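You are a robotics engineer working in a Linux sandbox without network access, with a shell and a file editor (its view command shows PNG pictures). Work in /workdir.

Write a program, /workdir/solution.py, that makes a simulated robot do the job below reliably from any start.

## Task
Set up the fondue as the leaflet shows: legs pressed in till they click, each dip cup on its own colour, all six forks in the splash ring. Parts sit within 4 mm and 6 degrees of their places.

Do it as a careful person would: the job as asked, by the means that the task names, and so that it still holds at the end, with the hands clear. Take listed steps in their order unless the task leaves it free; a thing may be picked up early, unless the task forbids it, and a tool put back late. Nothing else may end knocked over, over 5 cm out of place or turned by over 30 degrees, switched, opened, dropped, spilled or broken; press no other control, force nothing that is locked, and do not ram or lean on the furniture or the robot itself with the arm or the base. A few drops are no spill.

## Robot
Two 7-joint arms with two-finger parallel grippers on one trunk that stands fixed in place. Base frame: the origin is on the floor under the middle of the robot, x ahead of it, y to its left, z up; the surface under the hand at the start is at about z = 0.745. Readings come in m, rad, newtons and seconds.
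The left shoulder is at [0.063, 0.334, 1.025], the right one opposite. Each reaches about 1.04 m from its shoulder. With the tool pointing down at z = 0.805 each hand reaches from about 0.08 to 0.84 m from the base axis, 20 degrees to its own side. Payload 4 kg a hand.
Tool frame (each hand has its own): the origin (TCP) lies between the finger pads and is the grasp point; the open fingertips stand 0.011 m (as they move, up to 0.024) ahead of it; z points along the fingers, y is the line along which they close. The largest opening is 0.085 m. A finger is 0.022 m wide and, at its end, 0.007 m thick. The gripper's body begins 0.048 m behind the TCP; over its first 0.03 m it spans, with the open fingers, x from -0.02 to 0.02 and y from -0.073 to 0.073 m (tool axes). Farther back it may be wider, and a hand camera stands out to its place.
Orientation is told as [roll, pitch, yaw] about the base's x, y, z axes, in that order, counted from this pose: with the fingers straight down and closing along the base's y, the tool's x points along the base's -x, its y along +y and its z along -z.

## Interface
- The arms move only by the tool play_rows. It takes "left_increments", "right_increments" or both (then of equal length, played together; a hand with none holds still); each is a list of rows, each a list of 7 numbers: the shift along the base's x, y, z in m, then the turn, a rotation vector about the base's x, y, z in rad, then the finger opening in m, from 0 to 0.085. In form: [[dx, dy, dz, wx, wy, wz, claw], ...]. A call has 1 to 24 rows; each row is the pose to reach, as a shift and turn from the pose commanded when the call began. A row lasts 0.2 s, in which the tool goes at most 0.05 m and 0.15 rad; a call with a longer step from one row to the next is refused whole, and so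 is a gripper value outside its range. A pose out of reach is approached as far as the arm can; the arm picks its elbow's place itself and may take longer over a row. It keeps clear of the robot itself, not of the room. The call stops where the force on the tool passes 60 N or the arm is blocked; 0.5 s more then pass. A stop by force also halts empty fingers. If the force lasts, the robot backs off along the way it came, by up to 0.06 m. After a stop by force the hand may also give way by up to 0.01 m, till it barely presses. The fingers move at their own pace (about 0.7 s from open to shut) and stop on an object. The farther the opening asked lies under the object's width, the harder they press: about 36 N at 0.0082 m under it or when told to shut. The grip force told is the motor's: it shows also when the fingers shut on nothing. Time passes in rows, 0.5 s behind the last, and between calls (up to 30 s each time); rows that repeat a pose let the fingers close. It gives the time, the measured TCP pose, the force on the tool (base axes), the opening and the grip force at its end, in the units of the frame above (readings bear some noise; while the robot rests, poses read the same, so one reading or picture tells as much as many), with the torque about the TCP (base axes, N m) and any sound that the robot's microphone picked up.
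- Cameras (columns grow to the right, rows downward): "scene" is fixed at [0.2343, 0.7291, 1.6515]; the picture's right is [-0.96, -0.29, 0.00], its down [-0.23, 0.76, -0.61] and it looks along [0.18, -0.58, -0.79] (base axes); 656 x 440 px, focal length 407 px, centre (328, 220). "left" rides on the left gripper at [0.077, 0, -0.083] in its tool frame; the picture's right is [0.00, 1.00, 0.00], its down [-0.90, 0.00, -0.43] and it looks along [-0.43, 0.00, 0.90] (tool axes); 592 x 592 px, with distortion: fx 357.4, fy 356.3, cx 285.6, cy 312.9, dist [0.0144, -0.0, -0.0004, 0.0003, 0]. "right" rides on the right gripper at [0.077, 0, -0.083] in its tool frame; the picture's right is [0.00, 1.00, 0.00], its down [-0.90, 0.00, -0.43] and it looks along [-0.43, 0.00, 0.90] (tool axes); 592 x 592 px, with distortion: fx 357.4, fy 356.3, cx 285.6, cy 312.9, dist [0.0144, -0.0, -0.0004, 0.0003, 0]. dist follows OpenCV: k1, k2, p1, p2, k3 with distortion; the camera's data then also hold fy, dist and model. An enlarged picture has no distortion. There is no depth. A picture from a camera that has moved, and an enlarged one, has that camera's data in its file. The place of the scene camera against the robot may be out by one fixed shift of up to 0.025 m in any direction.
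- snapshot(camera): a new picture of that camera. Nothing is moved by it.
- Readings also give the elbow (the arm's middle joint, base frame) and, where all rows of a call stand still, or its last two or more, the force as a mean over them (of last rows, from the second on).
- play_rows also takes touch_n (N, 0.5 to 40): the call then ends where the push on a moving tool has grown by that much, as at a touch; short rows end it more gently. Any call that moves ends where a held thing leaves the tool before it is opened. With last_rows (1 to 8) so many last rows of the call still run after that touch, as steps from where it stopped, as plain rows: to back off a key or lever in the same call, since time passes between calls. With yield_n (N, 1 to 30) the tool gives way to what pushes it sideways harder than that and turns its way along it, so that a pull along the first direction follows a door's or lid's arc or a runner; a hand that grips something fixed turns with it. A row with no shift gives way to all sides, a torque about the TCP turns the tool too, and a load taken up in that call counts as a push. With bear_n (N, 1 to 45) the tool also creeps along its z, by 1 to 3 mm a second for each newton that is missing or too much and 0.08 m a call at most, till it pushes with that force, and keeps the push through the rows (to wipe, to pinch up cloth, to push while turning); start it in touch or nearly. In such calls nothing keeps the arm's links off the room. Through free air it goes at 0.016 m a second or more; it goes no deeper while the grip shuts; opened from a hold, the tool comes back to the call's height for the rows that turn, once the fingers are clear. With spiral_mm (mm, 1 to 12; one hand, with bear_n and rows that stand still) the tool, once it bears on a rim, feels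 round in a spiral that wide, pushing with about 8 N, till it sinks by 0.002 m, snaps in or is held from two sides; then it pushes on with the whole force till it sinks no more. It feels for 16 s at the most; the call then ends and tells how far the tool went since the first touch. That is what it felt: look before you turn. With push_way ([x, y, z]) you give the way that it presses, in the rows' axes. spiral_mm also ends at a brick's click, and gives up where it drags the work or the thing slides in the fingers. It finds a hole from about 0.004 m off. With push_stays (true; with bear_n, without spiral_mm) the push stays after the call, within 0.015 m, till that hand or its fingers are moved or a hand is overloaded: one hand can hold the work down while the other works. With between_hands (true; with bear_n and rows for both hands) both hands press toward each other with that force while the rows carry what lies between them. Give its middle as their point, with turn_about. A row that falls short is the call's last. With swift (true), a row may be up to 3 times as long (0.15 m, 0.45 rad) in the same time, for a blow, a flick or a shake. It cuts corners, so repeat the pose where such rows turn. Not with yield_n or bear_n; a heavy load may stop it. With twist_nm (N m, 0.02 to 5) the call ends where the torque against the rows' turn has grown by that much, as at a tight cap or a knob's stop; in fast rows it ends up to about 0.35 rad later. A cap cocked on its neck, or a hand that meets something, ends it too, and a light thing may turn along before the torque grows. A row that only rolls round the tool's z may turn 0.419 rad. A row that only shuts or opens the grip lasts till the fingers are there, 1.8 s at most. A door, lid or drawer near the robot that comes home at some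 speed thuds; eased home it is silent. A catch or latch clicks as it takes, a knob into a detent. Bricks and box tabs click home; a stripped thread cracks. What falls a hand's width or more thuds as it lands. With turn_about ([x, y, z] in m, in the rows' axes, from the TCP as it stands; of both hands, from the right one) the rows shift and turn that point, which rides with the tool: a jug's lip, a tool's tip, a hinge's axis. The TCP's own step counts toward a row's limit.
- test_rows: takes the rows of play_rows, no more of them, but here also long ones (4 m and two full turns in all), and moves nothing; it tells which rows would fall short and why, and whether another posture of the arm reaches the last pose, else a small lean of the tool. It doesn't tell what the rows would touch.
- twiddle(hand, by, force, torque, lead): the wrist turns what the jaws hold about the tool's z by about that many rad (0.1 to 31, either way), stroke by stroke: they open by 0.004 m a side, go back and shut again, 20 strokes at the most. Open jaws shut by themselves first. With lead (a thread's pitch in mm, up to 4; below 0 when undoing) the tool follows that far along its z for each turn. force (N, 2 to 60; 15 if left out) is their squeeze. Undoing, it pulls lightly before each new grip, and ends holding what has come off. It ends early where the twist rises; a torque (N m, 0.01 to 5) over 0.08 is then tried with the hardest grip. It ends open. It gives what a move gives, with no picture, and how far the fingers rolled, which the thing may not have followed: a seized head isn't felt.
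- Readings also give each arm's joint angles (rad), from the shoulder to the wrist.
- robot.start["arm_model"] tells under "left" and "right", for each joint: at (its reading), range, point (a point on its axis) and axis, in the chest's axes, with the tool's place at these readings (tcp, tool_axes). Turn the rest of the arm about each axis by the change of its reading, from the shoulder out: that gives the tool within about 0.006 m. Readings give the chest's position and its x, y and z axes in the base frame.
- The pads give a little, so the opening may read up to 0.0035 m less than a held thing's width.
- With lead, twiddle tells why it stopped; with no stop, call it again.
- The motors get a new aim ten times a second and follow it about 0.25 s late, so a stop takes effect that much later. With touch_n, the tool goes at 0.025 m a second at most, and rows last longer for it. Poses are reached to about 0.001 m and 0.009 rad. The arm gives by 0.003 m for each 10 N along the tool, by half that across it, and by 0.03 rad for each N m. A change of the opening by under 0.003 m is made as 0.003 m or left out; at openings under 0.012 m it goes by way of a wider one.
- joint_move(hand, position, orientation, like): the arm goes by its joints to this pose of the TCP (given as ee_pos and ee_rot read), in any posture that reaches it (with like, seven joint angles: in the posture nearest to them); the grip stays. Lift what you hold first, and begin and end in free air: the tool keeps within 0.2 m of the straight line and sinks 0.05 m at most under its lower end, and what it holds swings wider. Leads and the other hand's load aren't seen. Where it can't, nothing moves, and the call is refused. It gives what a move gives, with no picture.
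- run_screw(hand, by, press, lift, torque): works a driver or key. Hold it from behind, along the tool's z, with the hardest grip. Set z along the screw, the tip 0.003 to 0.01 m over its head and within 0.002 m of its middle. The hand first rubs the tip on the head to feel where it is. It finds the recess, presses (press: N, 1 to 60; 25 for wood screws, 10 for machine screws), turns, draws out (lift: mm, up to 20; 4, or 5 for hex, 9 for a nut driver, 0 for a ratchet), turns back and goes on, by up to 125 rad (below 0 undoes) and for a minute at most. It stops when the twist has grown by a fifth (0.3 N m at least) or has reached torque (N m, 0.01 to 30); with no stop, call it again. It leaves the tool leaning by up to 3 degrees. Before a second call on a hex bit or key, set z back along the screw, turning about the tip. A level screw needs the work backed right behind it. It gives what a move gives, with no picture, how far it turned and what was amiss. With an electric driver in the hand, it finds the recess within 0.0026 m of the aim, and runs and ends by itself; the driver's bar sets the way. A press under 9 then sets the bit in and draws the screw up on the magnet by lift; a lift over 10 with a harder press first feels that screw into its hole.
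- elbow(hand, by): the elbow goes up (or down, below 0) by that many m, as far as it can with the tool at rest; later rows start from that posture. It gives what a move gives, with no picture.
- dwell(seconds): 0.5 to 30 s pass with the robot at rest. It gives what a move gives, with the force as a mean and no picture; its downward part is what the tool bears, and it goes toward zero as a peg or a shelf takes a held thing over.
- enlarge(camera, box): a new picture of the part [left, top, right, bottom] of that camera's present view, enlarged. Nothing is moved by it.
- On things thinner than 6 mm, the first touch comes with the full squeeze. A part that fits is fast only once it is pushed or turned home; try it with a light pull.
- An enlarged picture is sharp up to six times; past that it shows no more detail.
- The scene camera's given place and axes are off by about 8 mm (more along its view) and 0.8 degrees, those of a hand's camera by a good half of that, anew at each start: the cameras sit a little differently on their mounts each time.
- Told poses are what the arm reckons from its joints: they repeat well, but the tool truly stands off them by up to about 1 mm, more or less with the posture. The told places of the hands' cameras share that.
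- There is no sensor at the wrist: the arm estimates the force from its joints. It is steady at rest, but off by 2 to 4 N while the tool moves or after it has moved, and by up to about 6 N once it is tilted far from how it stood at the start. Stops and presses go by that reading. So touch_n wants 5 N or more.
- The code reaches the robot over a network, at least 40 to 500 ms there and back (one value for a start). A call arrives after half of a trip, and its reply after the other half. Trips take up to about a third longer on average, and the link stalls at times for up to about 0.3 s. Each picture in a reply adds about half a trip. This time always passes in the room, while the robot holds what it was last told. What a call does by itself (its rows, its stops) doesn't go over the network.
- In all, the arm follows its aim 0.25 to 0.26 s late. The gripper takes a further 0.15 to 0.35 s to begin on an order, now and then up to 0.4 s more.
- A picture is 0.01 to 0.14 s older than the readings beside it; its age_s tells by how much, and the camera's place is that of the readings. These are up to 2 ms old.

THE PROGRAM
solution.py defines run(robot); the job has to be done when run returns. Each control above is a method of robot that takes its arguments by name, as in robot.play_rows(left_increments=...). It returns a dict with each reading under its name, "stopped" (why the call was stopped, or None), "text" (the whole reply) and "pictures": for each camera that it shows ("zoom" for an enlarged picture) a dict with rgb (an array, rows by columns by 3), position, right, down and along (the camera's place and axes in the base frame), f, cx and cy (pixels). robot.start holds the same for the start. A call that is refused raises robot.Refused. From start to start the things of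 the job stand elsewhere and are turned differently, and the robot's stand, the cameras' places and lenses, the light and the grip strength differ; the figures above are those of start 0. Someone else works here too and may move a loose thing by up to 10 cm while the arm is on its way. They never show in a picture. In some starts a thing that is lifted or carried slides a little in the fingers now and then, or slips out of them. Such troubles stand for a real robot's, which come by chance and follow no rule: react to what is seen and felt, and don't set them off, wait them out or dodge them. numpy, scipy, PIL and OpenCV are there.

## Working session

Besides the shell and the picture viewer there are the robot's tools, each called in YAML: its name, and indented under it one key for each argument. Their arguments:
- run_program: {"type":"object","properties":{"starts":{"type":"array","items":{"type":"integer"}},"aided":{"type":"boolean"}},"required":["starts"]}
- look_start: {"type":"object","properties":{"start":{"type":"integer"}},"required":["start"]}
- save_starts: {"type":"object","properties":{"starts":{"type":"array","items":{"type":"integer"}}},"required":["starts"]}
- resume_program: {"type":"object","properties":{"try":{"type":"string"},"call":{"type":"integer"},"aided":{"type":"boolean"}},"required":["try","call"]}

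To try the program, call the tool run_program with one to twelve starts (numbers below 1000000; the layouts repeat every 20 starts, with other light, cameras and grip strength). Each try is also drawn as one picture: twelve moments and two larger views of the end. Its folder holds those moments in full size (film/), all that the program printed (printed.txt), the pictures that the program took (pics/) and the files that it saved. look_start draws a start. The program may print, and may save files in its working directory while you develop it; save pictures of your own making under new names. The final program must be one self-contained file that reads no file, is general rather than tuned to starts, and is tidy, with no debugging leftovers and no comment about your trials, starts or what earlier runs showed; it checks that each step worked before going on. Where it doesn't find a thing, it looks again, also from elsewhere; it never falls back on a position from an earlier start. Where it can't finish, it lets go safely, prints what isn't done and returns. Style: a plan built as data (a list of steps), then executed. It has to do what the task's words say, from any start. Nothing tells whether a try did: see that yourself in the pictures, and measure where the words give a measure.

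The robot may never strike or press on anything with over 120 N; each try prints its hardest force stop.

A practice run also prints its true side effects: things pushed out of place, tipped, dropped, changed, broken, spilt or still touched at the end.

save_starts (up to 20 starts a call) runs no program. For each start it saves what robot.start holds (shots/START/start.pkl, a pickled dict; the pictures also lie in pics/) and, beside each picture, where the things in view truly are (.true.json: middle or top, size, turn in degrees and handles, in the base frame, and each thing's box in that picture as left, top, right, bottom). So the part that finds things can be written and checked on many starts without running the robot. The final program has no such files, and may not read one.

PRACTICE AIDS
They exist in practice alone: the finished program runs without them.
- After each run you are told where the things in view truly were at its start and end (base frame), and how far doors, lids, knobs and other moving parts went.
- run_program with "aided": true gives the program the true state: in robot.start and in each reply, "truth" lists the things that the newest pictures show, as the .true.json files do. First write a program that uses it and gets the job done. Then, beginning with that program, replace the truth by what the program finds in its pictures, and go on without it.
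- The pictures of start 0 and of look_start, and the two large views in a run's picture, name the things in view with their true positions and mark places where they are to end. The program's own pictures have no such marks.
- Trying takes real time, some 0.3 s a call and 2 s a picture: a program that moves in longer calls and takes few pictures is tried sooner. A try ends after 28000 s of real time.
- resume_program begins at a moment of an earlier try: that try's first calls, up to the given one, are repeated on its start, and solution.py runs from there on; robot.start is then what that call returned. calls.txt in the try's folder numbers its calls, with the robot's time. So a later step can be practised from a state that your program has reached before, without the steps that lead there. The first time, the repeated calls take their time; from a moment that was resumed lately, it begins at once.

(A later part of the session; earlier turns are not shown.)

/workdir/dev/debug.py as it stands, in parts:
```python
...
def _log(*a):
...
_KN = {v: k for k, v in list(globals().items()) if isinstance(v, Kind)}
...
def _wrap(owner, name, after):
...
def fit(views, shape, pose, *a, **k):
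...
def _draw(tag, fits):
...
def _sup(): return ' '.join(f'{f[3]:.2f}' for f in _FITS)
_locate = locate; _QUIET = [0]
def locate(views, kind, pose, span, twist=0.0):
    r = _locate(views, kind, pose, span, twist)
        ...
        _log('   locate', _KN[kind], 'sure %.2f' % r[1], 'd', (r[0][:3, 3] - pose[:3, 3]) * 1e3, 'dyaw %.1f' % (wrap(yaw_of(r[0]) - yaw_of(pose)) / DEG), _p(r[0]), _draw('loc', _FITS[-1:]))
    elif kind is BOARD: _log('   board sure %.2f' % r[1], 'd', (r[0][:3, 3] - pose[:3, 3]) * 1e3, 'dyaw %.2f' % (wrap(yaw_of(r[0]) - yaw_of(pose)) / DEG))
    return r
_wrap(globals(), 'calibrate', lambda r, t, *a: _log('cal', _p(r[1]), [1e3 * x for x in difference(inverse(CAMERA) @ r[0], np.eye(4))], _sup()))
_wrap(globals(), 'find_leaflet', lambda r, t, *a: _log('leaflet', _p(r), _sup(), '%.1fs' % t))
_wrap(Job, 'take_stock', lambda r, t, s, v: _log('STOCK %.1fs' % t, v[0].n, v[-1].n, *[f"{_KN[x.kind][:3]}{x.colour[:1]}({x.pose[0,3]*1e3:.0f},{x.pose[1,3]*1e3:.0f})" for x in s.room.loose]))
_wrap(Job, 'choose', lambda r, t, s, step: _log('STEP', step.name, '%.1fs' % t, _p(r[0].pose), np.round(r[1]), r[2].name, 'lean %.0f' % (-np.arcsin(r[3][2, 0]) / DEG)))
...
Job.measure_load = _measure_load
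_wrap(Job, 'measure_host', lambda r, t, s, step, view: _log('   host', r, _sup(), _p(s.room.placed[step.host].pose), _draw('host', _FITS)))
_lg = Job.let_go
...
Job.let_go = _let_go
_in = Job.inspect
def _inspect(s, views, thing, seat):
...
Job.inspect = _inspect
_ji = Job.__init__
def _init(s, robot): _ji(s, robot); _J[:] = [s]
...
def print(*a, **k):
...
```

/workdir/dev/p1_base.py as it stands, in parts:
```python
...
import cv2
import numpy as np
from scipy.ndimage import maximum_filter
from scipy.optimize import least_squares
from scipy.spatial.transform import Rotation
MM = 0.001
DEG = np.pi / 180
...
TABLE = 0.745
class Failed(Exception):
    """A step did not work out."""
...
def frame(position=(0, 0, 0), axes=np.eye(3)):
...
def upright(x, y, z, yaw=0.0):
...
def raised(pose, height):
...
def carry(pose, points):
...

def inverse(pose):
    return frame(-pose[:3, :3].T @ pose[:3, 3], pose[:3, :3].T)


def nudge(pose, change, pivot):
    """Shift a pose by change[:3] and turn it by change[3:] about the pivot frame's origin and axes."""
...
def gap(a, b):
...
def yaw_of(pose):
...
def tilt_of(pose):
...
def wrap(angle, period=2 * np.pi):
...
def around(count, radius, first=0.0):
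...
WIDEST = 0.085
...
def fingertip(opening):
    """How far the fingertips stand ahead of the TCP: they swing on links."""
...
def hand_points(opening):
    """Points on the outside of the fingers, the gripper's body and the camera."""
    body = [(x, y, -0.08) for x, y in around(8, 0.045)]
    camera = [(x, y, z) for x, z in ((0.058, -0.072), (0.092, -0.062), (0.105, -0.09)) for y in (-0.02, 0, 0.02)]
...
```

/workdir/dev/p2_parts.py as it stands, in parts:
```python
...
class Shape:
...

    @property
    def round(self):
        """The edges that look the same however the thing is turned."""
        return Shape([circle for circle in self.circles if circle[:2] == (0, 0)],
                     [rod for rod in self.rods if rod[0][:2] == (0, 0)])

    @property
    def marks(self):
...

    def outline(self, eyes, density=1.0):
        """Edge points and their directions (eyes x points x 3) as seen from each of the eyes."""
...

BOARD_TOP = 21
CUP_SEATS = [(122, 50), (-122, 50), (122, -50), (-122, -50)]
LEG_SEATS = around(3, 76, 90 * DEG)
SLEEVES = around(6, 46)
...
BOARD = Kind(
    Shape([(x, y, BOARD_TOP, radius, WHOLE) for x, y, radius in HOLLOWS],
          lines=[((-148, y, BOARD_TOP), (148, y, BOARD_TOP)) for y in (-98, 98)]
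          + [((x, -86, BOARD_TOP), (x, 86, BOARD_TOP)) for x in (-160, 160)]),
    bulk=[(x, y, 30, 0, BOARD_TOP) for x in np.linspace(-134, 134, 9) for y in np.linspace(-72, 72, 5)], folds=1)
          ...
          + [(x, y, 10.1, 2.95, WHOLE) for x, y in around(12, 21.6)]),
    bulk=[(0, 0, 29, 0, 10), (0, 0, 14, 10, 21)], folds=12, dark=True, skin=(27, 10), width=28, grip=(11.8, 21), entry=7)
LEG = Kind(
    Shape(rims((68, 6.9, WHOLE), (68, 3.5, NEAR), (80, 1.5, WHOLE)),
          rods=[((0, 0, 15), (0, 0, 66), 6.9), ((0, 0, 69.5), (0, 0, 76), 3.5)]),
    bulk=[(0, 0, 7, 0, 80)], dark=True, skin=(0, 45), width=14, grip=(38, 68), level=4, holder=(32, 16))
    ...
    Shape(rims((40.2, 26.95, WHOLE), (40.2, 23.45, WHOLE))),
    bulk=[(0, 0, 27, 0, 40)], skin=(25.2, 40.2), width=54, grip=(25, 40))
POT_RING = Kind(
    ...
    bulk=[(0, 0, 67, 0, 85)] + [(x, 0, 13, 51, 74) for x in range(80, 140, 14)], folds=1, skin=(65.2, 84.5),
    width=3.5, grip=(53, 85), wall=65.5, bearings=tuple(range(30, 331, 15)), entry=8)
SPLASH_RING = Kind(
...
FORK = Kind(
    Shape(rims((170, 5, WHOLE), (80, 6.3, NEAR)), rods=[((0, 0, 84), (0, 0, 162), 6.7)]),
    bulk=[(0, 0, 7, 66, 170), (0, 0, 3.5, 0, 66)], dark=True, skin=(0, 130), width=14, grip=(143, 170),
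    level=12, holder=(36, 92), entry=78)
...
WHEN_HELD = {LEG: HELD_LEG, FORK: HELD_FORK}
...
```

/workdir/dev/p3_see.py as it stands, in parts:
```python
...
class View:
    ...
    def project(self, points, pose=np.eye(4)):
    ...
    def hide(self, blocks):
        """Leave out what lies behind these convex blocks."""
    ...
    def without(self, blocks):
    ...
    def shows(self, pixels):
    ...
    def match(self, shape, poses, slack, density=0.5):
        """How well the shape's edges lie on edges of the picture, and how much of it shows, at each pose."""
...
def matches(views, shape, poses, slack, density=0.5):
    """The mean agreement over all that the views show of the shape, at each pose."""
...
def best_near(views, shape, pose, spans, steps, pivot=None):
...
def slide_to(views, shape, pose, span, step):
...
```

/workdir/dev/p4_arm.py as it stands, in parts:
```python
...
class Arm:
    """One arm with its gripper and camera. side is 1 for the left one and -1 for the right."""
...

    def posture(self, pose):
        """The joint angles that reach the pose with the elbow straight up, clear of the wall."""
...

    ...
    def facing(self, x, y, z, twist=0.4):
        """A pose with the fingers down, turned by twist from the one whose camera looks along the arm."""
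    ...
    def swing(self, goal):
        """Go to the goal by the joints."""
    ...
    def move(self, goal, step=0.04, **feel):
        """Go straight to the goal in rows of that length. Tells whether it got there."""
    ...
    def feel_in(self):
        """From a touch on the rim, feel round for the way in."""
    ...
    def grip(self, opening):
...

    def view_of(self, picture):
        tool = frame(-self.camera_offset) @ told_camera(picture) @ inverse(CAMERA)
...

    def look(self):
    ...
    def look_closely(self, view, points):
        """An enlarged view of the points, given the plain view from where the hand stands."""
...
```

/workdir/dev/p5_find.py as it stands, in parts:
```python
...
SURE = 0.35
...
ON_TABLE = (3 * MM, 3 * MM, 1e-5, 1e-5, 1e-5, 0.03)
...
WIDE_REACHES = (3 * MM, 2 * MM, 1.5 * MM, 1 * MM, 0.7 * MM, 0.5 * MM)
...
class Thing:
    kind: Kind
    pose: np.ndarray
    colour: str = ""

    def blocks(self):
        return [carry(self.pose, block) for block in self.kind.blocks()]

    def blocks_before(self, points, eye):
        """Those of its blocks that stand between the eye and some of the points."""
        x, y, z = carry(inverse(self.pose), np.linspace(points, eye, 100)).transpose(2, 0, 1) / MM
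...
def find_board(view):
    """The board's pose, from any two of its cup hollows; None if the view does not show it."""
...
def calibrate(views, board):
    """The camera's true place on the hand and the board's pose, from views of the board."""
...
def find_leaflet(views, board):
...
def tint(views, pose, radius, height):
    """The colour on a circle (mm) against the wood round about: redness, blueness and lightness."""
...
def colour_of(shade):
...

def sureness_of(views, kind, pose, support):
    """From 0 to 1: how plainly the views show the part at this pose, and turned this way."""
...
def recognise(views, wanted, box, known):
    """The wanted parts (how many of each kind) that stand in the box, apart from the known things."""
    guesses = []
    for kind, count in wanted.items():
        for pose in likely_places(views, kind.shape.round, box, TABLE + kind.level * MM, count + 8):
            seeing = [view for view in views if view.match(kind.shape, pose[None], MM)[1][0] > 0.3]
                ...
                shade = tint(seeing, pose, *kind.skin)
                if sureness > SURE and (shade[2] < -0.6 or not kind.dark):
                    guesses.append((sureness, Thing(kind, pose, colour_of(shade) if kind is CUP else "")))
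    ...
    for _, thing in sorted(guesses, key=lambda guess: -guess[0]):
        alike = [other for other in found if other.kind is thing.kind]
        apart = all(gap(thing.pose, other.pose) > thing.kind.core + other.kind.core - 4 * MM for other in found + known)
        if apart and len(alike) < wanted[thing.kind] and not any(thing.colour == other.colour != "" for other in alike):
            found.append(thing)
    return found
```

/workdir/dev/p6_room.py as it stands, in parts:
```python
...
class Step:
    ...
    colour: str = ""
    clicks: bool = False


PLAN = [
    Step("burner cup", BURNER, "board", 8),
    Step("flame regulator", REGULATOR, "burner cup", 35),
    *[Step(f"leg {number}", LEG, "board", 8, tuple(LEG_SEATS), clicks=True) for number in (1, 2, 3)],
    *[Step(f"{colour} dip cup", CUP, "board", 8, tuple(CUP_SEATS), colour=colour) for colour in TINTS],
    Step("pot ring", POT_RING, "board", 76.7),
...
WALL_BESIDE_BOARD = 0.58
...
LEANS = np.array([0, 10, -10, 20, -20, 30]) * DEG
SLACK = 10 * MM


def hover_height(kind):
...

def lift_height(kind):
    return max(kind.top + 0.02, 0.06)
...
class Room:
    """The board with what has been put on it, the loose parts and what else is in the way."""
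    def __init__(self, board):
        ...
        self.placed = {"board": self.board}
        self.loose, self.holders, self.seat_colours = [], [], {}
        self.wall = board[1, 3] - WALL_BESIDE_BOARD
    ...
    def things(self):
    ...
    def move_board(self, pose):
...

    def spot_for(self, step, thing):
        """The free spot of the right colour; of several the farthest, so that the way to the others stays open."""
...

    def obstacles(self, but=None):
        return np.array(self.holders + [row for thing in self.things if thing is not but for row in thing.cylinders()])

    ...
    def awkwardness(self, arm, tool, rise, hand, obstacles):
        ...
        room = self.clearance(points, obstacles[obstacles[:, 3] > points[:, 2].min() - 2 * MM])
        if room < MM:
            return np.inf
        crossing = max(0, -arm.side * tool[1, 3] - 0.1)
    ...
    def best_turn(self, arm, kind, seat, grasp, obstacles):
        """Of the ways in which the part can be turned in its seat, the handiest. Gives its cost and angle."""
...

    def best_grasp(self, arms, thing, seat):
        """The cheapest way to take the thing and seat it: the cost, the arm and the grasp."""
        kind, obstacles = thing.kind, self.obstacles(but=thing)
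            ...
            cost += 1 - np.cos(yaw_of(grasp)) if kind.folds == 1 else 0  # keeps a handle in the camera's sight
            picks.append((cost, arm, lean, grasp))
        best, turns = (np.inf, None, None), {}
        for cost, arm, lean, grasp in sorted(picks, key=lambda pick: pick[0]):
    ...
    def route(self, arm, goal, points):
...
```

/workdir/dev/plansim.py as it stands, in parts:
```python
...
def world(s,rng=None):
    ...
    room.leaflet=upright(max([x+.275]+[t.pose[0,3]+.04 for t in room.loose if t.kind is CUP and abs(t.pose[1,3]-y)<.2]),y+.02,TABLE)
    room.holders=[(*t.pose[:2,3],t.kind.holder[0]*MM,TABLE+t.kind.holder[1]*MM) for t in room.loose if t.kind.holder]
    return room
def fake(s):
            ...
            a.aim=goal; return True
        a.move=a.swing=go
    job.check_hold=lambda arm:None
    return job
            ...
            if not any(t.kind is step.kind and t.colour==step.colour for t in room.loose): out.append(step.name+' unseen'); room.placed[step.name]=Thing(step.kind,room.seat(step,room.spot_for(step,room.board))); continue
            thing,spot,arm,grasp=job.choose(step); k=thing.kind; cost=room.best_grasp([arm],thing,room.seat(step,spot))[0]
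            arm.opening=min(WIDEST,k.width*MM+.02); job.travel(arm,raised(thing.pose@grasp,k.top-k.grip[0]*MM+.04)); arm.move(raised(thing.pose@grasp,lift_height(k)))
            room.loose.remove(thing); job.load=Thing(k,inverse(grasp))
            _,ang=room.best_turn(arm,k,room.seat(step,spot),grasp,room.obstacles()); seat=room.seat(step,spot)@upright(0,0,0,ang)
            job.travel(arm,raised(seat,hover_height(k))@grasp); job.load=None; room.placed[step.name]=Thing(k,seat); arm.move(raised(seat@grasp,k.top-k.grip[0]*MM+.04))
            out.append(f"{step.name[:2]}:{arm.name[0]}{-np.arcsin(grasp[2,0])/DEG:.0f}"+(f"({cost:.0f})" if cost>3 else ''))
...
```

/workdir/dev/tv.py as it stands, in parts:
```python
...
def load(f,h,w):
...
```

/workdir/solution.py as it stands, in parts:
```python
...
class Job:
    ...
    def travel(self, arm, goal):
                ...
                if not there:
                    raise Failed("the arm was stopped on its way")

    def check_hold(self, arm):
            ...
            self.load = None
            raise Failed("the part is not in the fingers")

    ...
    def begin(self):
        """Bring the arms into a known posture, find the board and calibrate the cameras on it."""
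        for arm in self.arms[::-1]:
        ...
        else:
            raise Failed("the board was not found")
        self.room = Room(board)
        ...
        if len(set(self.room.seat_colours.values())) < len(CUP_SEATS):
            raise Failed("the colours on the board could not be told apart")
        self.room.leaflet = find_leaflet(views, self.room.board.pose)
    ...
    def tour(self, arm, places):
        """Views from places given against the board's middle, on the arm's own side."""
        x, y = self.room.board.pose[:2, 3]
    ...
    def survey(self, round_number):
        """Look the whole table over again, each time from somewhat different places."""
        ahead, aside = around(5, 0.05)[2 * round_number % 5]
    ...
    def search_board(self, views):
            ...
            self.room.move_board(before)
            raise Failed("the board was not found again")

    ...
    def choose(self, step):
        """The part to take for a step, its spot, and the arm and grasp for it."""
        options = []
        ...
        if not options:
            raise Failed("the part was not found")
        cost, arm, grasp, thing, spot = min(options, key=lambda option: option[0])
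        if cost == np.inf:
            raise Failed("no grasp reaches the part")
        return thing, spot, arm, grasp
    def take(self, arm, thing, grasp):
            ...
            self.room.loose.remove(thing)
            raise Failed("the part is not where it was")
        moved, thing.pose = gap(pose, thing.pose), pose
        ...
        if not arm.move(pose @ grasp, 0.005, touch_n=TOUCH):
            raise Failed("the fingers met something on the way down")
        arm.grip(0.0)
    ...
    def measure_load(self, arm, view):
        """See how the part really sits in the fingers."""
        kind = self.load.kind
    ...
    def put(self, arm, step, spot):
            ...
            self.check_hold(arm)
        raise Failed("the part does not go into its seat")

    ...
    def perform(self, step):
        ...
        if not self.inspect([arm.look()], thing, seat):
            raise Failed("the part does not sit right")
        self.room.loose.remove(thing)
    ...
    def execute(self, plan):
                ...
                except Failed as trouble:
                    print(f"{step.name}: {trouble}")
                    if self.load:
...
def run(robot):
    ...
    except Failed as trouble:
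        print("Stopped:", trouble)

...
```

```bash
cd /workdir
python3 - <<'E'
s=open('dev/p1_base.py').read()
s=s.replace('''def inverse(pose):
    return frame(-pose[:3, :3].T @ pose[:3, 3], pose[:3, :3].T)


''','')
s=s.replace("import numpy as np\n","import numpy as np\nfrom numpy.linalg import inv as inverse\n")
s=s.replace("body = [(x, y, -0.08) for x, y in around(8, 0.045)]","body = [(x, y, z) for x, y in around(8, 0.045) for z in (-0.08, -0.14, -0.2, -0.3)]")
open('dev/p1_base.py','w').write(s)
s=open('dev/p2_parts.py').read()
s=s.replace("folds=12, dark=True, skin=(27, 10), width=28,","folds=12, dark=True, skin=(27, 10), width=27.5,")
s=s.replace("width=54, grip=(25, 40)","width=53, grip=(25, 40)").replace("width=3.5, grip=(53, 85)","width=4.5, grip=(53, 85)")
open('dev/p2_parts.py','w').write(s)
s=open('dev/p5_find.py').read()
a=s.index('def sureness_of'); b=s.index('def locate')
s=s[:a]+'''def agreement(views, shape, pose, slack=0.5 * MM):
    """How well the edges in sight agree with the shape, and how many times over it is in sight."""
    score, share = np.sum([view.match(shape, pose[None], slack, 1.0) for view in views], 0)[:, 0]
    return score / max(share, 0.05), share


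def sureness_of(views, kind, pose, support):
    """From 0 to 1: how plainly the views show the part at this pose."""
    quality, share = agreement(views, kind.shape, pose)
    return (support + quality * min(1, share / 0.6)) / 2


def turned_so(views, kind, pose):
    """Whether the views show the part turned about its axis as the pose says."""
    return not kind.folds or matches(views, kind.shape.marks, pose[None], MM, 1.0)[0] > SURE / 2


'''+s[b:]
s=s.replace("if sureness > SURE and (shade[2] < -0.6 or not kind.dark):","if sureness > SURE and turned_so(seeing, kind, pose) and (shade[2] < -0.6 or not kind.dark):")
s=s.replace('''        alike = [other for other in found if other.kind is thing.kind]
        apart = all(gap(thing.pose, other.pose) > thing.kind.core + other.kind.core - 4 * MM for other in found + known)
        if apart and len(alike) < wanted[thing.kind] and not any(thing.colour == other.colour != "" for other in alike):
''','''        apart = all(gap(thing.pose, other.pose) > thing.kind.core + other.kind.core - 4 * MM for other in found + known)
        if apart and sum(other.sort == thing.sort for other in found) < wanted[thing.sort]:
''')
s=s.replace('''    """The wanted parts (how many of each kind) that stand in the box, apart from the known things."""
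    guesses = []
    for kind, count in wanted.items():
''','''    """The wanted parts (how many of each sort) that stand in the box, apart from the known things."""
    guesses = []
    for kind, count in Counter(kind for kind, _ in wanted.elements()).items():
''')
s=s.replace('''    colour: str = ""

    def blocks(self):''','''    colour: str = ""

    @property
    def sort(self):
        return self.kind, self.colour

    def blocks(self):''')
open('dev/p5_find.py','w').write(s)
s=open('dev/p6_room.py').read()
s=s.replace('''    clicks: bool = False

''','''    clicks: bool = False

    @property
    def sort(self):
        return self.kind, self.colour

''',1)
a=s.index('    def spot_for'); b=s.index('    def obstacles')
s=s[:a]+'''    def free_spots(self, step):
        taken = [other.pose for other in self.placed.values() if other.kind is step.kind]
        return [spot for spot in step.spots if self.seat_colours.get(spot, "") == step.colour
                and all(gap(self.seat(step, spot), pose) > 0.02 for pose in taken)]

    def spot_for(self, step, thing):
        """The spot that the thing is in already, or else the farthest, so that the way to the others stays open."""
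        gaps = {spot: gap(self.seat(step, spot), thing.pose) for spot in self.free_spots(step)}
        return min(gaps, key=lambda spot: gaps[spot] - 1 if gaps[spot] < 0.02 else -gaps[spot])

'''+s[b:]
s=s.replace("        if room < MM:\n","        if room < MM or points[:, 2].min() < TABLE + MM:\n")
s=s.replace('''    def best_grasp(self, arms, thing, seat):
        """The cheapest way to take the thing and seat it: the cost, the arm and the grasp."""''','''    def best_grasp(self, arms, thing, seat, tried):
        """The cheapest way to take the thing and seat it, unlike the tried ones: the cost, the arm and the grasp."""''')
s=s.replace('''            picks.append((cost, arm, lean, grasp))
''','''            cost += sum(2 * max(0, 1 - np.abs(thing.pose @ grasp - tool).max()) for hand, tool in tried if hand is arm)
            picks.append((cost, arm, lean, grasp))
''')
open('dev/p6_room.py','w').write(s)
E
cat > dev/p7_job.py <<'E'

# ---------------------------------------------------------------- doing the job

FIRST_LOOKS = [(0.42, 0.12, 1.08), (0.55, 0.05, 1.10), (0.36, -0.02, 1.10), (0.45, 0.25, 1.10)]
SURVEY = [(-0.04, 0.08, 1.08), (0.17, 0.08, 1.06), (0.2, 0.30, 1.07), (0.0, 0.33, 1.10)]
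TOUCH = 7
TRIES = 6
FAR_OFF, FAR_TURNED = 3.5 * MM, 5 * DEG


class Job:
    def __init__(self, robot):
        self.readings = dict(robot.start)
        self.arms = [Arm(robot, self.readings, "left", 1), Arm(robot, self.readings, "right", -1)]
        self.room = None
        self.busy = None    # the arm that is away from its rest
        self.load = None    # the part that it holds, with its pose in the tool frame
        self.origin = None  # where that part was taken from
        self.tried = []     # the arms and tool poses with which this step has been tried
        self.surveys = 0

    # ------------------------------------------------------------ getting about

    def rest_pose(self, arm):
        y = self.room.wall + WALL_BESIDE_BOARD + 0.44 * arm.side if self.room else 0.33 * arm.side
        return arm.facing(0.33, y, 1.14)

    def rest(self):
        if self.busy:
            self.travel(self.busy, self.rest_pose(self.busy))
            self.busy = None

    def travel(self, arm, goal, opening=None):
        """Bring the hand to the goal over the top of what stands between; the fingers are set up there."""
        if self.busy is not arm:
            self.rest()
            self.busy = arm
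        points = hand_points(max(arm.width, opening or 0))
        up, over = self.room.route(arm, goal, np.vstack([points, *(self.load.blocks() if self.load else [])]))
        for go, pose in ((arm.move, up), (arm.swing, over), (arm.move, goal)):
            if np.abs(pose - arm.aim).max() > 1e-4:
                there = go(pose)
                self.check_hold(arm)
                if not there:
                    raise Failed("the arm was stopped on its way")
            if opening and pose is up and abs(arm.width - opening) > 3 * MM:
                arm.grip(opening)

    def check_hold(self, arm):
        if self.load and arm.width / MM < 0.5 * self.load.kind.width:
            self.load = None
            raise Failed("the part is not in the fingers")

    # ------------------------------------------------------------ looking round

    def sights_of(self, thing, views):
        """The views without what stands in front of this thing."""
        sights = []
        for view in views:
            eye = view.camera[:3, 3]
            points = carry(thing.pose, thing.kind.shape.outline(carry(inverse(thing.pose), eye), 0.4)[0][0])
            if view.shows(view.project(points)).any() or view is views[0]:
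                blocks = [block for other in self.room.things if other is not thing and other.kind is not BOARD
                          for block in other.blocks_before(points, eye)]
                blocks += [carry(view.tool, block) for block in self.load.blocks()] if self.load else []
                sights.append(view.without(blocks))
        return sights

    def begin(self):
        """Bring the arms into a known posture, find the board and calibrate the cameras on it."""
        for arm in self.arms[::-1]:
            arm.move(raised(arm.aim, max(0.0, 1.1 - arm.aim[2, 3])))
            arm.swing(self.rest_pose(arm))
        self.busy = arm = self.arms[0]
        for place in FIRST_LOOKS:
            arm.swing(arm.facing(*place))
            board = find_board(arm.look())
            if board is not None:
                break
        else:
            raise Failed("the board was not found")
        self.room = Room(board)
        views = self.calibrated_views(self.arms[0]) + self.calibrated_views(self.arms[1])
        self.room.seat_colours = {
            spot: colour_of(tint(views, self.room.board.pose @ upright(*MM * np.array(spot), 0), 6, 8))
            for spot in CUP_SEATS}
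        if len(set(self.room.seat_colours.values())) < len(CUP_SEATS):
            raise Failed("the colours on the board could not be told apart")
        self.room.leaflet = find_leaflet(views, self.room.board.pose)
        self.find_missing(views)

    def calibrated_views(self, arm):
        views = self.tour(arm, [(0, 0, 1.0, 2.1), (0, 0, 1.0, 0.4)] + SURVEY)
        arm.mount, self.room.board.pose = calibrate(views, self.room.board.pose)
        return [arm.view_of(view.picture) for view in views]

    def tour(self, arm, places):
        """Views from places given against the board's middle, on the arm's own side."""
        x, y = self.room.board.pose[:2, 3]
        views = []
        for ahead, aside, height, *twist in places:
            self.travel(arm, arm.facing(x + ahead, y + aside * arm.side, height, *twist), WIDEST)
            views.append(arm.look())
        return views

    def survey(self):
        """Look the whole table over again, each time from somewhat different places."""
        self.surveys += 1
        ahead, aside = around(5, 0.05)[2 * self.surveys % 5]
        places = [(x + ahead, y + aside, z, 0.4 + 0.4 * (self.surveys % 3)) for x, y, z in SURVEY]
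        arms = sorted(self.arms, key=lambda arm: arm is not self.busy)
        views = self.tour(arms[0], places) + self.tour(arms[1], places)
        if not self.follow_board(views):
            self.search_board(views)
        self.room.loose = [thing for thing in self.room.loose if self.measure(views, thing) is not False]
        self.review_seats(views)
        self.find_missing(views)

    def follow_board(self, views):
        """Bring the board's pose up to date; False if the views show that it has gone."""
        board = self.room.board
        views = self.sights_of(board, views)
        if agreement(views, BOARD.shape, board.pose)[1] < 0.1:
            return True
        pose, _ = slide_to(views, BOARD.shape, board.pose, 3 * MM, 0.5 * MM)
        pose, support = fit(views, BOARD.shape, pose, (MM, MM, 1e-5, 1e-5, 1e-5, 0.005))
        if support > SURE:
            self.room.move_board(pose)
        return support > SURE

    def search_board(self, views):
        before = self.room.board.pose
        pose, _ = best_near(views, BOARD.shape, before, (0.12, 0.12, 0, 0, 0, 0.5), (6 * MM, 6 * MM, 1, 1, 1, 0.04))
        self.room.move_board(fit(views, BOARD.shape, pose, ON_TABLE, reaches=(5 * MM, *WIDE_REACHES))[0])
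        if not self.follow_board(views):
            self.room.move_board(before)
            raise Failed("the board was not found again")

    def measure(self, views, thing):
        """Bring a thing's pose up to date. Tells whether it is there, or None if the views cannot tell."""
        kind, views = thing.kind, self.sights_of(thing, views)
        if agreement(views, kind.shape, thing.pose)[1] < 0.3:
            return None
        pose, _ = locate(views, kind, thing.pose, 4 * MM, 0.15)
        pose, support = fit(views, kind.shape, pose, (2 * MM, 2 * MM, MM, 0.02, 0.02, 0.03 if kind.folds else 1e-5),
                            frame(carry(pose, (0, 0, kind.top / 2))))
        there = bool(sureness_of(views, kind, pose, support) > SURE and turned_so(views, kind, pose))
        if there:
            thing.pose = pose
        return there

    def review_seats(self, views):
        """Strike off the parts that have left their seats, and note those that sit right after all."""
        room = self.room
        for step in PLAN:
            thing = room.placed.get(step.name)
            bears = any(other.host == step.name and other.name in room.placed for other in PLAN)
            if thing and not step.clicks:
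                there = self.measure(views, thing)
                if not bears and (there is False or not room.sits_right(step, thing)):
                    print(f"{step.name}: it has left its seat")
                    del room.placed[step.name]
                    room.loose += [thing] if there else []
            elif step.host in room.placed and not step.clicks:
                for thing in room.loose:
                    if thing.sort == step.sort and room.sits_right(step, thing) and step.name not in room.placed:
                        room.settle(step, thing)

    def find_missing(self, views):
        room = self.room
        x, y = room.board.pose[:2, 3]
        wanted = Counter(step.sort for step in PLAN if step.name not in room.placed)
        wanted -= Counter(thing.sort for thing in room.loose)
        for view in views:
            view.hide([block for thing in room.placed.values() if thing is not room.board for block in thing.blocks()])
        room.loose += recognise(views, wanted, (x - 0.24, x + 0.42, room.wall, room.wall + 1.2), room.loose)
        room.note_holders()

    # ------------------------------------------------------------ one step

    def choose(self, step):
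        """The part to take for a step, its spot, and the arm and grasp for it."""
        options = []
        for thing in self.room.loose:
            if thing.sort == step.sort:
                spot = self.room.spot_for(step, thing)
                seat = self.room.seat(step, spot)
                cost, arm, grasp = self.room.best_grasp(self.arms, thing, seat, self.tried)
                options.append((cost - 100 * (gap(seat, thing.pose) < 0.02), thing, spot, arm, grasp))
        if not options:
            raise Failed("the part was not found")
        cost, *choice = min(options, key=lambda option: option[0])
        if cost == np.inf:
            raise Failed("no grasp reaches the part")
        return choice

    def take(self, arm, thing, grasp):
        kind = thing.kind
        self.tried.append((arm, thing.pose @ grasp))
        self.travel(arm, raised(thing.pose @ grasp, look_height(kind)), kind.width * MM + 2 * SLACK)
        pose, sureness = locate(self.sights_of(thing, [arm.look()]), kind, thing.pose, 4 * MM, 0.06)
        if sureness < SURE:
            self.room.loose.remove(thing)
            raise Failed("the part is not where it was")
        moved, thing.pose = gap(pose, thing.pose), pose
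        if moved > 2 * MM:
            arm.move(raised(pose @ grasp, look_height(kind) - 0.02))
        if not arm.move(pose @ grasp, 0.005, touch_n=TOUCH):
            raise Failed("the fingers met something on the way down")
        arm.grip(0.0)
        if abs(arm.width / MM - kind.width) > 3:
            arm.release(kind.width * MM + 2 * SLACK)
            raise Failed("the fingers did not close on the part")
        self.load, self.origin = Thing(kind, inverse(arm.pose) @ pose, thing.colour), pose
        self.room.loose.remove(thing)
        arm.move(raised(arm.aim, lift_height(kind)), 0.02)
        self.check_hold(arm)

    def measure_load(self, arm, view):
        """See how the part really sits in the fingers."""
        kind = self.load.kind
        shape = WHEN_HELD.get(kind, kind.shape)
        pose = view.tool @ self.load.pose
        pivot = view.tool @ frame((0, 0, fingertip(arm.width) - np.ptp(kind.grip) / 2 * MM))
        views = [view]
        if kind in WHEN_HELD:
            view = copy(view)
            view.clear, view.slopes = np.ones_like(view.clear), {}
            views = [view, arm.look_closely(view, carry(pose, [(0, 0, 0), (0, 0, 0.4 * kind.top)]))]
        lever = max(kind.top, kind.radius)
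        slid, _ = best_near(views[:1], shape, pose, (5 * MM, 0, 12 * MM, 0, 0.14, 0),
                            (MM, 1, MM, 1, 1.5 * MM / lever, 1), pivot)
        spread = (2 * MM, MM, 2 * MM, 0.015, 0.03, 0.015 if kind.folds else 1e-5)
        fits = [fit(views, shape, start, spread, pivot, WIDE_REACHES[2:] + (0.4 * MM,)) for start in (pose, slid)]
        pose, support = fits[1] if fits[1][1] > fits[0][1] + 0.05 else fits[0]
        if support > SURE:
            self.load.pose = inverse(view.tool) @ pose

    def measure_host(self, step, view):
        """See where the seat really is."""
        if not self.follow_board([view]):
            raise Failed("the board is not where it was")
        host = self.room.placed[step.host]
        if host is not self.room.board:
            pose, support = fit(self.sights_of(host, [view]), host.kind.shape, host.pose,
                                (MM, MM, 1e-5, 1e-5, 1e-5, 0.01 if host.kind.folds else 1e-5))
            if support > SURE:
                host.pose = pose

    def lower(self, arm, seat):
        """Lower the held part on to the seat till it touches."""
        kind, tool = self.load.kind, seat @ inverse(self.load.pose)
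        if arm.move(raised(tool, (kind.entry + 8) * MM), 0.01):
            arm.move(raised(tool, -6 * MM), 0.005 if kind is FORK else 0.003, touch_n=TOUCH)
        self.check_hold(arm)

    def put(self, arm, step, spot):
        """Bring the held part into its seat."""
        kind, room = step.kind, self.room
        _, angle = room.best_turn(arm, kind, room.seat(step, spot), inverse(self.load.pose), room.obstacles())

        def seat():
            return room.seat(step, spot) @ upright(0, 0, 0, angle)

        def height_left():
            return carry(arm.pose @ self.load.pose - seat(), (0, 0, kind.top / 2))[2]

        self.travel(arm, raised(seat(), hover_height(kind)) @ inverse(self.load.pose))
        for attempt in range(4):
            view = arm.look()
            self.measure_load(arm, view)
            self.measure_host(step, view)
            self.lower(arm, seat())
            if height_left() > 4 * MM and attempt > 1 and kind is not FORK:
                arm.feel_in()
            if height_left() < 4 * MM:
                return
            arm.move(raised(arm.aim, hover_height(kind) - height_left()), 0.02)
            self.check_hold(arm)
        raise Failed("the part does not go into its seat")

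    def press_home(self, arm):
        """Press the held leg in till it clicks; if it slides in the fingers, press on its shoulder."""
        leg = arm.pose @ self.load.pose
        if not arm.heard_click:
            arm.move(raised(arm.aim, -0.018), 0.0015, touch_n=20)
        clicked = arm.heard_click
        for force in (24, 36):
            if not clicked:
                arm.release(LEG.width * MM + 2 * SLACK)
                self.load = None
                arm.move(raised(arm.aim, LEG_SHOULDER * MM + 3 * MM + leg[2, 3] - arm.aim[2, 3] + fingertip(0)), 0.01)
                arm.grip(0.0)
                arm.move(raised(arm.aim, -0.036), 0.0015, touch_n=force)
                clicked = arm.heard_click
        self.load = Thing(LEG, inverse(arm.pose) @ leg)
        return clicked

    def let_go(self, arm):
        thing, self.load = Thing(self.load.kind, arm.pose @ self.load.pose, self.load.colour), None
        arm.release(thing.kind.width * MM + 2 * SLACK)
        self.room.loose.append(thing)
        arm.move(raised(arm.aim, look_height(thing.kind)), 0.02)
        return thing

    def put_back(self, arm):
        """Return the held part to where it came from, or else set it down under the hand."""
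        try:
            self.travel(arm, raised(self.origin, lift_height(self.load.kind)) @ inverse(self.load.pose))
            self.measure_load(arm, arm.look())
            self.lower(arm, self.origin)
        except Failed:
            if self.load:
                arm.move(raised(arm.aim, TABLE - arm.aim[2, 3]), 0.005, touch_n=TOUCH)
        if self.load:
            self.let_go(arm)

    def perform(self, step):
        thing, spot, arm, grasp = self.choose(step)
        self.take(arm, thing, grasp)
        self.put(arm, step, spot)
        clicked = step.clicks and self.press_home(arm)
        thing = self.let_go(arm)
        seen = self.measure([arm.look()], thing)
        if step.clicks and not clicked:
            raise Failed("the leg did not click")
        if not clicked and not (seen and self.room.sits_right(step, thing)):
            raise Failed("the part does not sit right")
        self.room.settle(step, thing)

    # ------------------------------------------------------------ the whole job

    def undone(self, plan):
        return [step for step in plan if not self.room or step.name not in self.room.placed]

    def execute(self, plan):
        """Do the steps in their order. The table is looked over after each mishap, and at the end."""
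        self.begin()
        attempts = Counter()
        while steps := self.undone(plan):
            step = steps[0]
            attempts[step.name] += 1
            if attempts[step.name] > TRIES:
                raise Failed(f"gave up on the {step.name}")
            try:
                self.perform(step)
                self.tried = []
                if len(steps) > 1:
                    continue
            except Failed as trouble:
                print(f"{step.name}: {trouble}")
                if self.load:
                    self.put_back(self.busy)
            self.survey()

    def withdraw(self):
        """Take the hands clear."""
        if self.room:
            try:
                self.rest()
            except Failed:
                self.busy.move(raised(self.busy.aim, 0.15))


def run(robot):
    job = Job(robot)
    try:
        job.execute(PLAN)
    except Failed as trouble:
        print("Stopped:", trouble)
    job.withdraw()
    undone = [step.name for step in job.undone(PLAN)]
    print("Not done: " + ", ".join(undone) if undone else "The fondue is set up.")
E
python3 - <<'E'
s=open('/workdir/dev/p6_room.py').read()
s=s.replace('''def lift_height(kind):''','''def look_height(kind):
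    return kind.top - kind.grip[0] * MM + 0.04


def lift_height(kind):''')
s=s.replace('''    def obstacles(self''','''    def sits_right(self, step, thing):
        """Whether the thing is well within the task's limits of one of the step's seats."""
        kind = thing.kind
        seat = min((self.seat(step, spot) for spot in step.spots if self.seat_colours.get(spot, "") == step.colour),
                   key=lambda seat: gap(seat, thing.pose))
        off = np.linalg.norm(carry(thing.pose - seat, (0, 0, kind.top / 2)))
        turned = abs(wrap(yaw_of(thing.pose) - yaw_of(seat), 2 * np.pi / kind.folds)) if kind.folds else 0
        return off < FAR_OFF and max(turned, tilt_of(thing.pose)) < FAR_TURNED

    def settle(self, step, thing):
        self.loose = [other for other in self.loose if other is not thing]
        self.placed[step.name] = thing

    def note_holders(self):
        """Legs and forks that stand in a row tell where their rack and their block are."""
        for thing, other in permutations(self.loose, 2):
            if thing.kind is other.kind and thing.kind.holder and 0.04 < gap(thing.pose, other.pose) < 0.055:
                radius, height = MM * np.array(thing.kind.holder)
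                self.holders.add((*thing.pose[:2, 3].round(3), radius, TABLE + height))

    def obstacles(self''')
s=s.replace("self.loose, self.holders, self.seat_colours = [], [], {}","self.loose, self.holders, self.seat_colours = [], set(), {}")
s=s.replace("np.array(self.holders + [row","np.array([*self.holders] + [row")
s=s.replace("SLACK = 10 * MM\n","SLACK = 10 * MM\nFAR_OFF, FAR_TURNED = 3.5 * MM, 5 * DEG\n")
s=s.replace("for hand, tool in tried if hand is arm)","for used, tool in tried if used is arm)")
open('/workdir/dev/p6_room.py','w').write(s)
s=open('/workdir/dev/p7_job.py').read()
s=s.replace("FAR_OFF, FAR_TURNED = 3.5 * MM, 5 * DEG\n","")
open('/workdir/dev/p7_job.py','w').write(s)
s=open('/workdir/dev/p2_parts.py').read()
s=s.replace("BOARD_TOP = 21\n","BOARD_TOP = 21\nLEG_SHOULDER = 68\n")
open('/workdir/dev/p2_parts.py','w').write(s)
s=open('/workdir/dev/p4_arm.py').read()
s=s.replace('''    def view_of(self''','''    def release(self, opening):
        """Open the fingers; the arm then stays where it is, however hard it pressed."""
        self.grip(opening)
        self.aim = self.pose

    def view_of(self''')
s=s.replace('''    def posture(self''','''    @property
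    def heard_click(self):
        return "snap" in self.readings["text"]

    def posture(self''')
open('/workdir/dev/p4_arm.py','w').write(s)
s=open('/workdir/dev/debug.py').read()
s=s.replace("_wrap(Job, 'take_stock'","_wrap(Job, 'find_missing'")
s=s.replace("    elif kind is BOARD: _log('   board sure %.2f' % r[1], 'd', (r[0][:3, 3] - pose[:3, 3]) * 1e3, 'dyaw %.2f' % (wrap(yaw_of(r[0]) - yaw_of(pose)) / DEG))\n","")
s=s.replace("_log('   host', r, _sup(),","_log('   host', _sup(),").replace("_draw('host', _FITS)))","_draw('host', _FITS) if step.kind is FORK else ''))")
a=s.index('_in = Job.inspect'); b=s.index('_ji = Job.__init__')
s=s[:a]+'''_in = Job.measure
def _measure(s, views, thing):
    _QUIET[0] = 1; _FITS.clear(); before = thing.pose; r = _in(s, views, thing); _QUIET[0] = 0; k = thing.kind
    st = [t for t in PLAN if t.sort == thing.sort and t.host in s.room.placed]
    seat = min((s.room.seat(st[0], p) for p in st[0].spots), key=lambda p: gap(p, thing.pose)) if st else None
    near = seat is not None and gap(seat, thing.pose) < .02
    if near or not r or len(views) == 1:
        ref = seat if near else before
        _log('   inspect' if len(views) == 1 else '     review', _KN[k], thing.colour, r, _sup(), 'off', carry(thing.pose - ref, (0, 0, k.top / 2)) * 1e3, 'dyaw %.1f' % (wrap(yaw_of(thing.pose) - yaw_of(ref), 2 * np.pi / k.folds) / DEG) if k.folds else '', 'tilt %.1f' % (tilt_of(thing.pose) / DEG), _draw('insp', _FITS[-1:]) if len(views) == 1 else '')
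    _FITS.clear()
    return r
Job.measure = _measure
'''+s[b:]
open('/workdir/dev/debug.py','w').write(s)
s=open('/workdir/dev/plansim.py').read()
s=s.replace("room.holders=[(*t.pose[:2,3],t.kind.holder[0]*MM,TABLE+t.kind.holder[1]*MM) for t in room.loose if t.kind.holder]","room.note_holders()").replace("room.seat(step,spot))[0]","room.seat(step,spot),[])[0]")
s=s.replace("a.move=a.swing=go","a.move=a.swing=go\n        a.grip=lambda o,a=a: job.readings.update({a.name+'_gripper_width':min(o,WIDEST)})")
s=s.replace("arm.opening=min(WIDEST,k.width*MM+.02); job.travel(arm,raised(thing.pose@grasp,k.top-k.grip[0]*MM+.04));","job.travel(arm,raised(thing.pose@grasp,look_height(k)),k.width*MM+.02); arm.grip(k.width*MM);")
s=s.replace("job.load=None; room.placed[step.name]=Thing(k,seat);","job.load=None; arm.grip(k.width*MM+.02); room.placed[step.name]=Thing(k,seat);")
open('/workdir/dev/plansim.py','w').write(s)
E
cd /workdir; dev/build.sh; python3 dev/plansim.py 0 2 4 7 12 | cut -c1-250
```

```text
0 5s bu:l-10 fl:l-0 le:l-0 le:l-0 le:l-0 wh:r-0 bl:l-0 ye:l-0 gr:l-0 po:l-0 po:l-0 sp:l-0 fo:r-0 fo:r-0 fo:r-0 fo:r-0 fo:r-0 fo:r-0
2 5s bu:l-0 fl:l-0 le:l-0 le:l-0 le:l-0 wh:r-0 bl:l-0 ye:l-0 gr:l-0 po:l-0 po:l-0 sp:l-0 fo:r10 fo:r10 fo:r10 fo:r-0 fo:r-10 fo:r-0
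4 5s bu:l-0 fl:l-0 le:l-0 le:l-0 le:l-0 wh:r-0 bl:l10 ye:l-0 gr:l-0 po:l-0 po:l-0 sp:l-0 fo:r10 fo:r-0 fo:r10 fo:r-0 fo:r-10 fo:r-0
7 5s bu:l-0 fl:l-0 le:l-0 le:l-0 le:l-0 wh:r-0 bl:r-0 ye:l20 gr:r-0 po:l-0 po:r-0 sp:l-0 fo:r-0 fo:r-0 fo:r-0 fo:r-0 fo:r-0 fo:r-0
12 5s bu:l-0 fl:l-0 le:l-0 le:l-0 le:l10 wh:r-10 bl:l-0 ye:r-10 gr:l10 po:l-0 po:r-0 sp:l-20 fo:r20 fo:r10 fo:r20 fo:r-20 fo:r-20 fo:r-10
```

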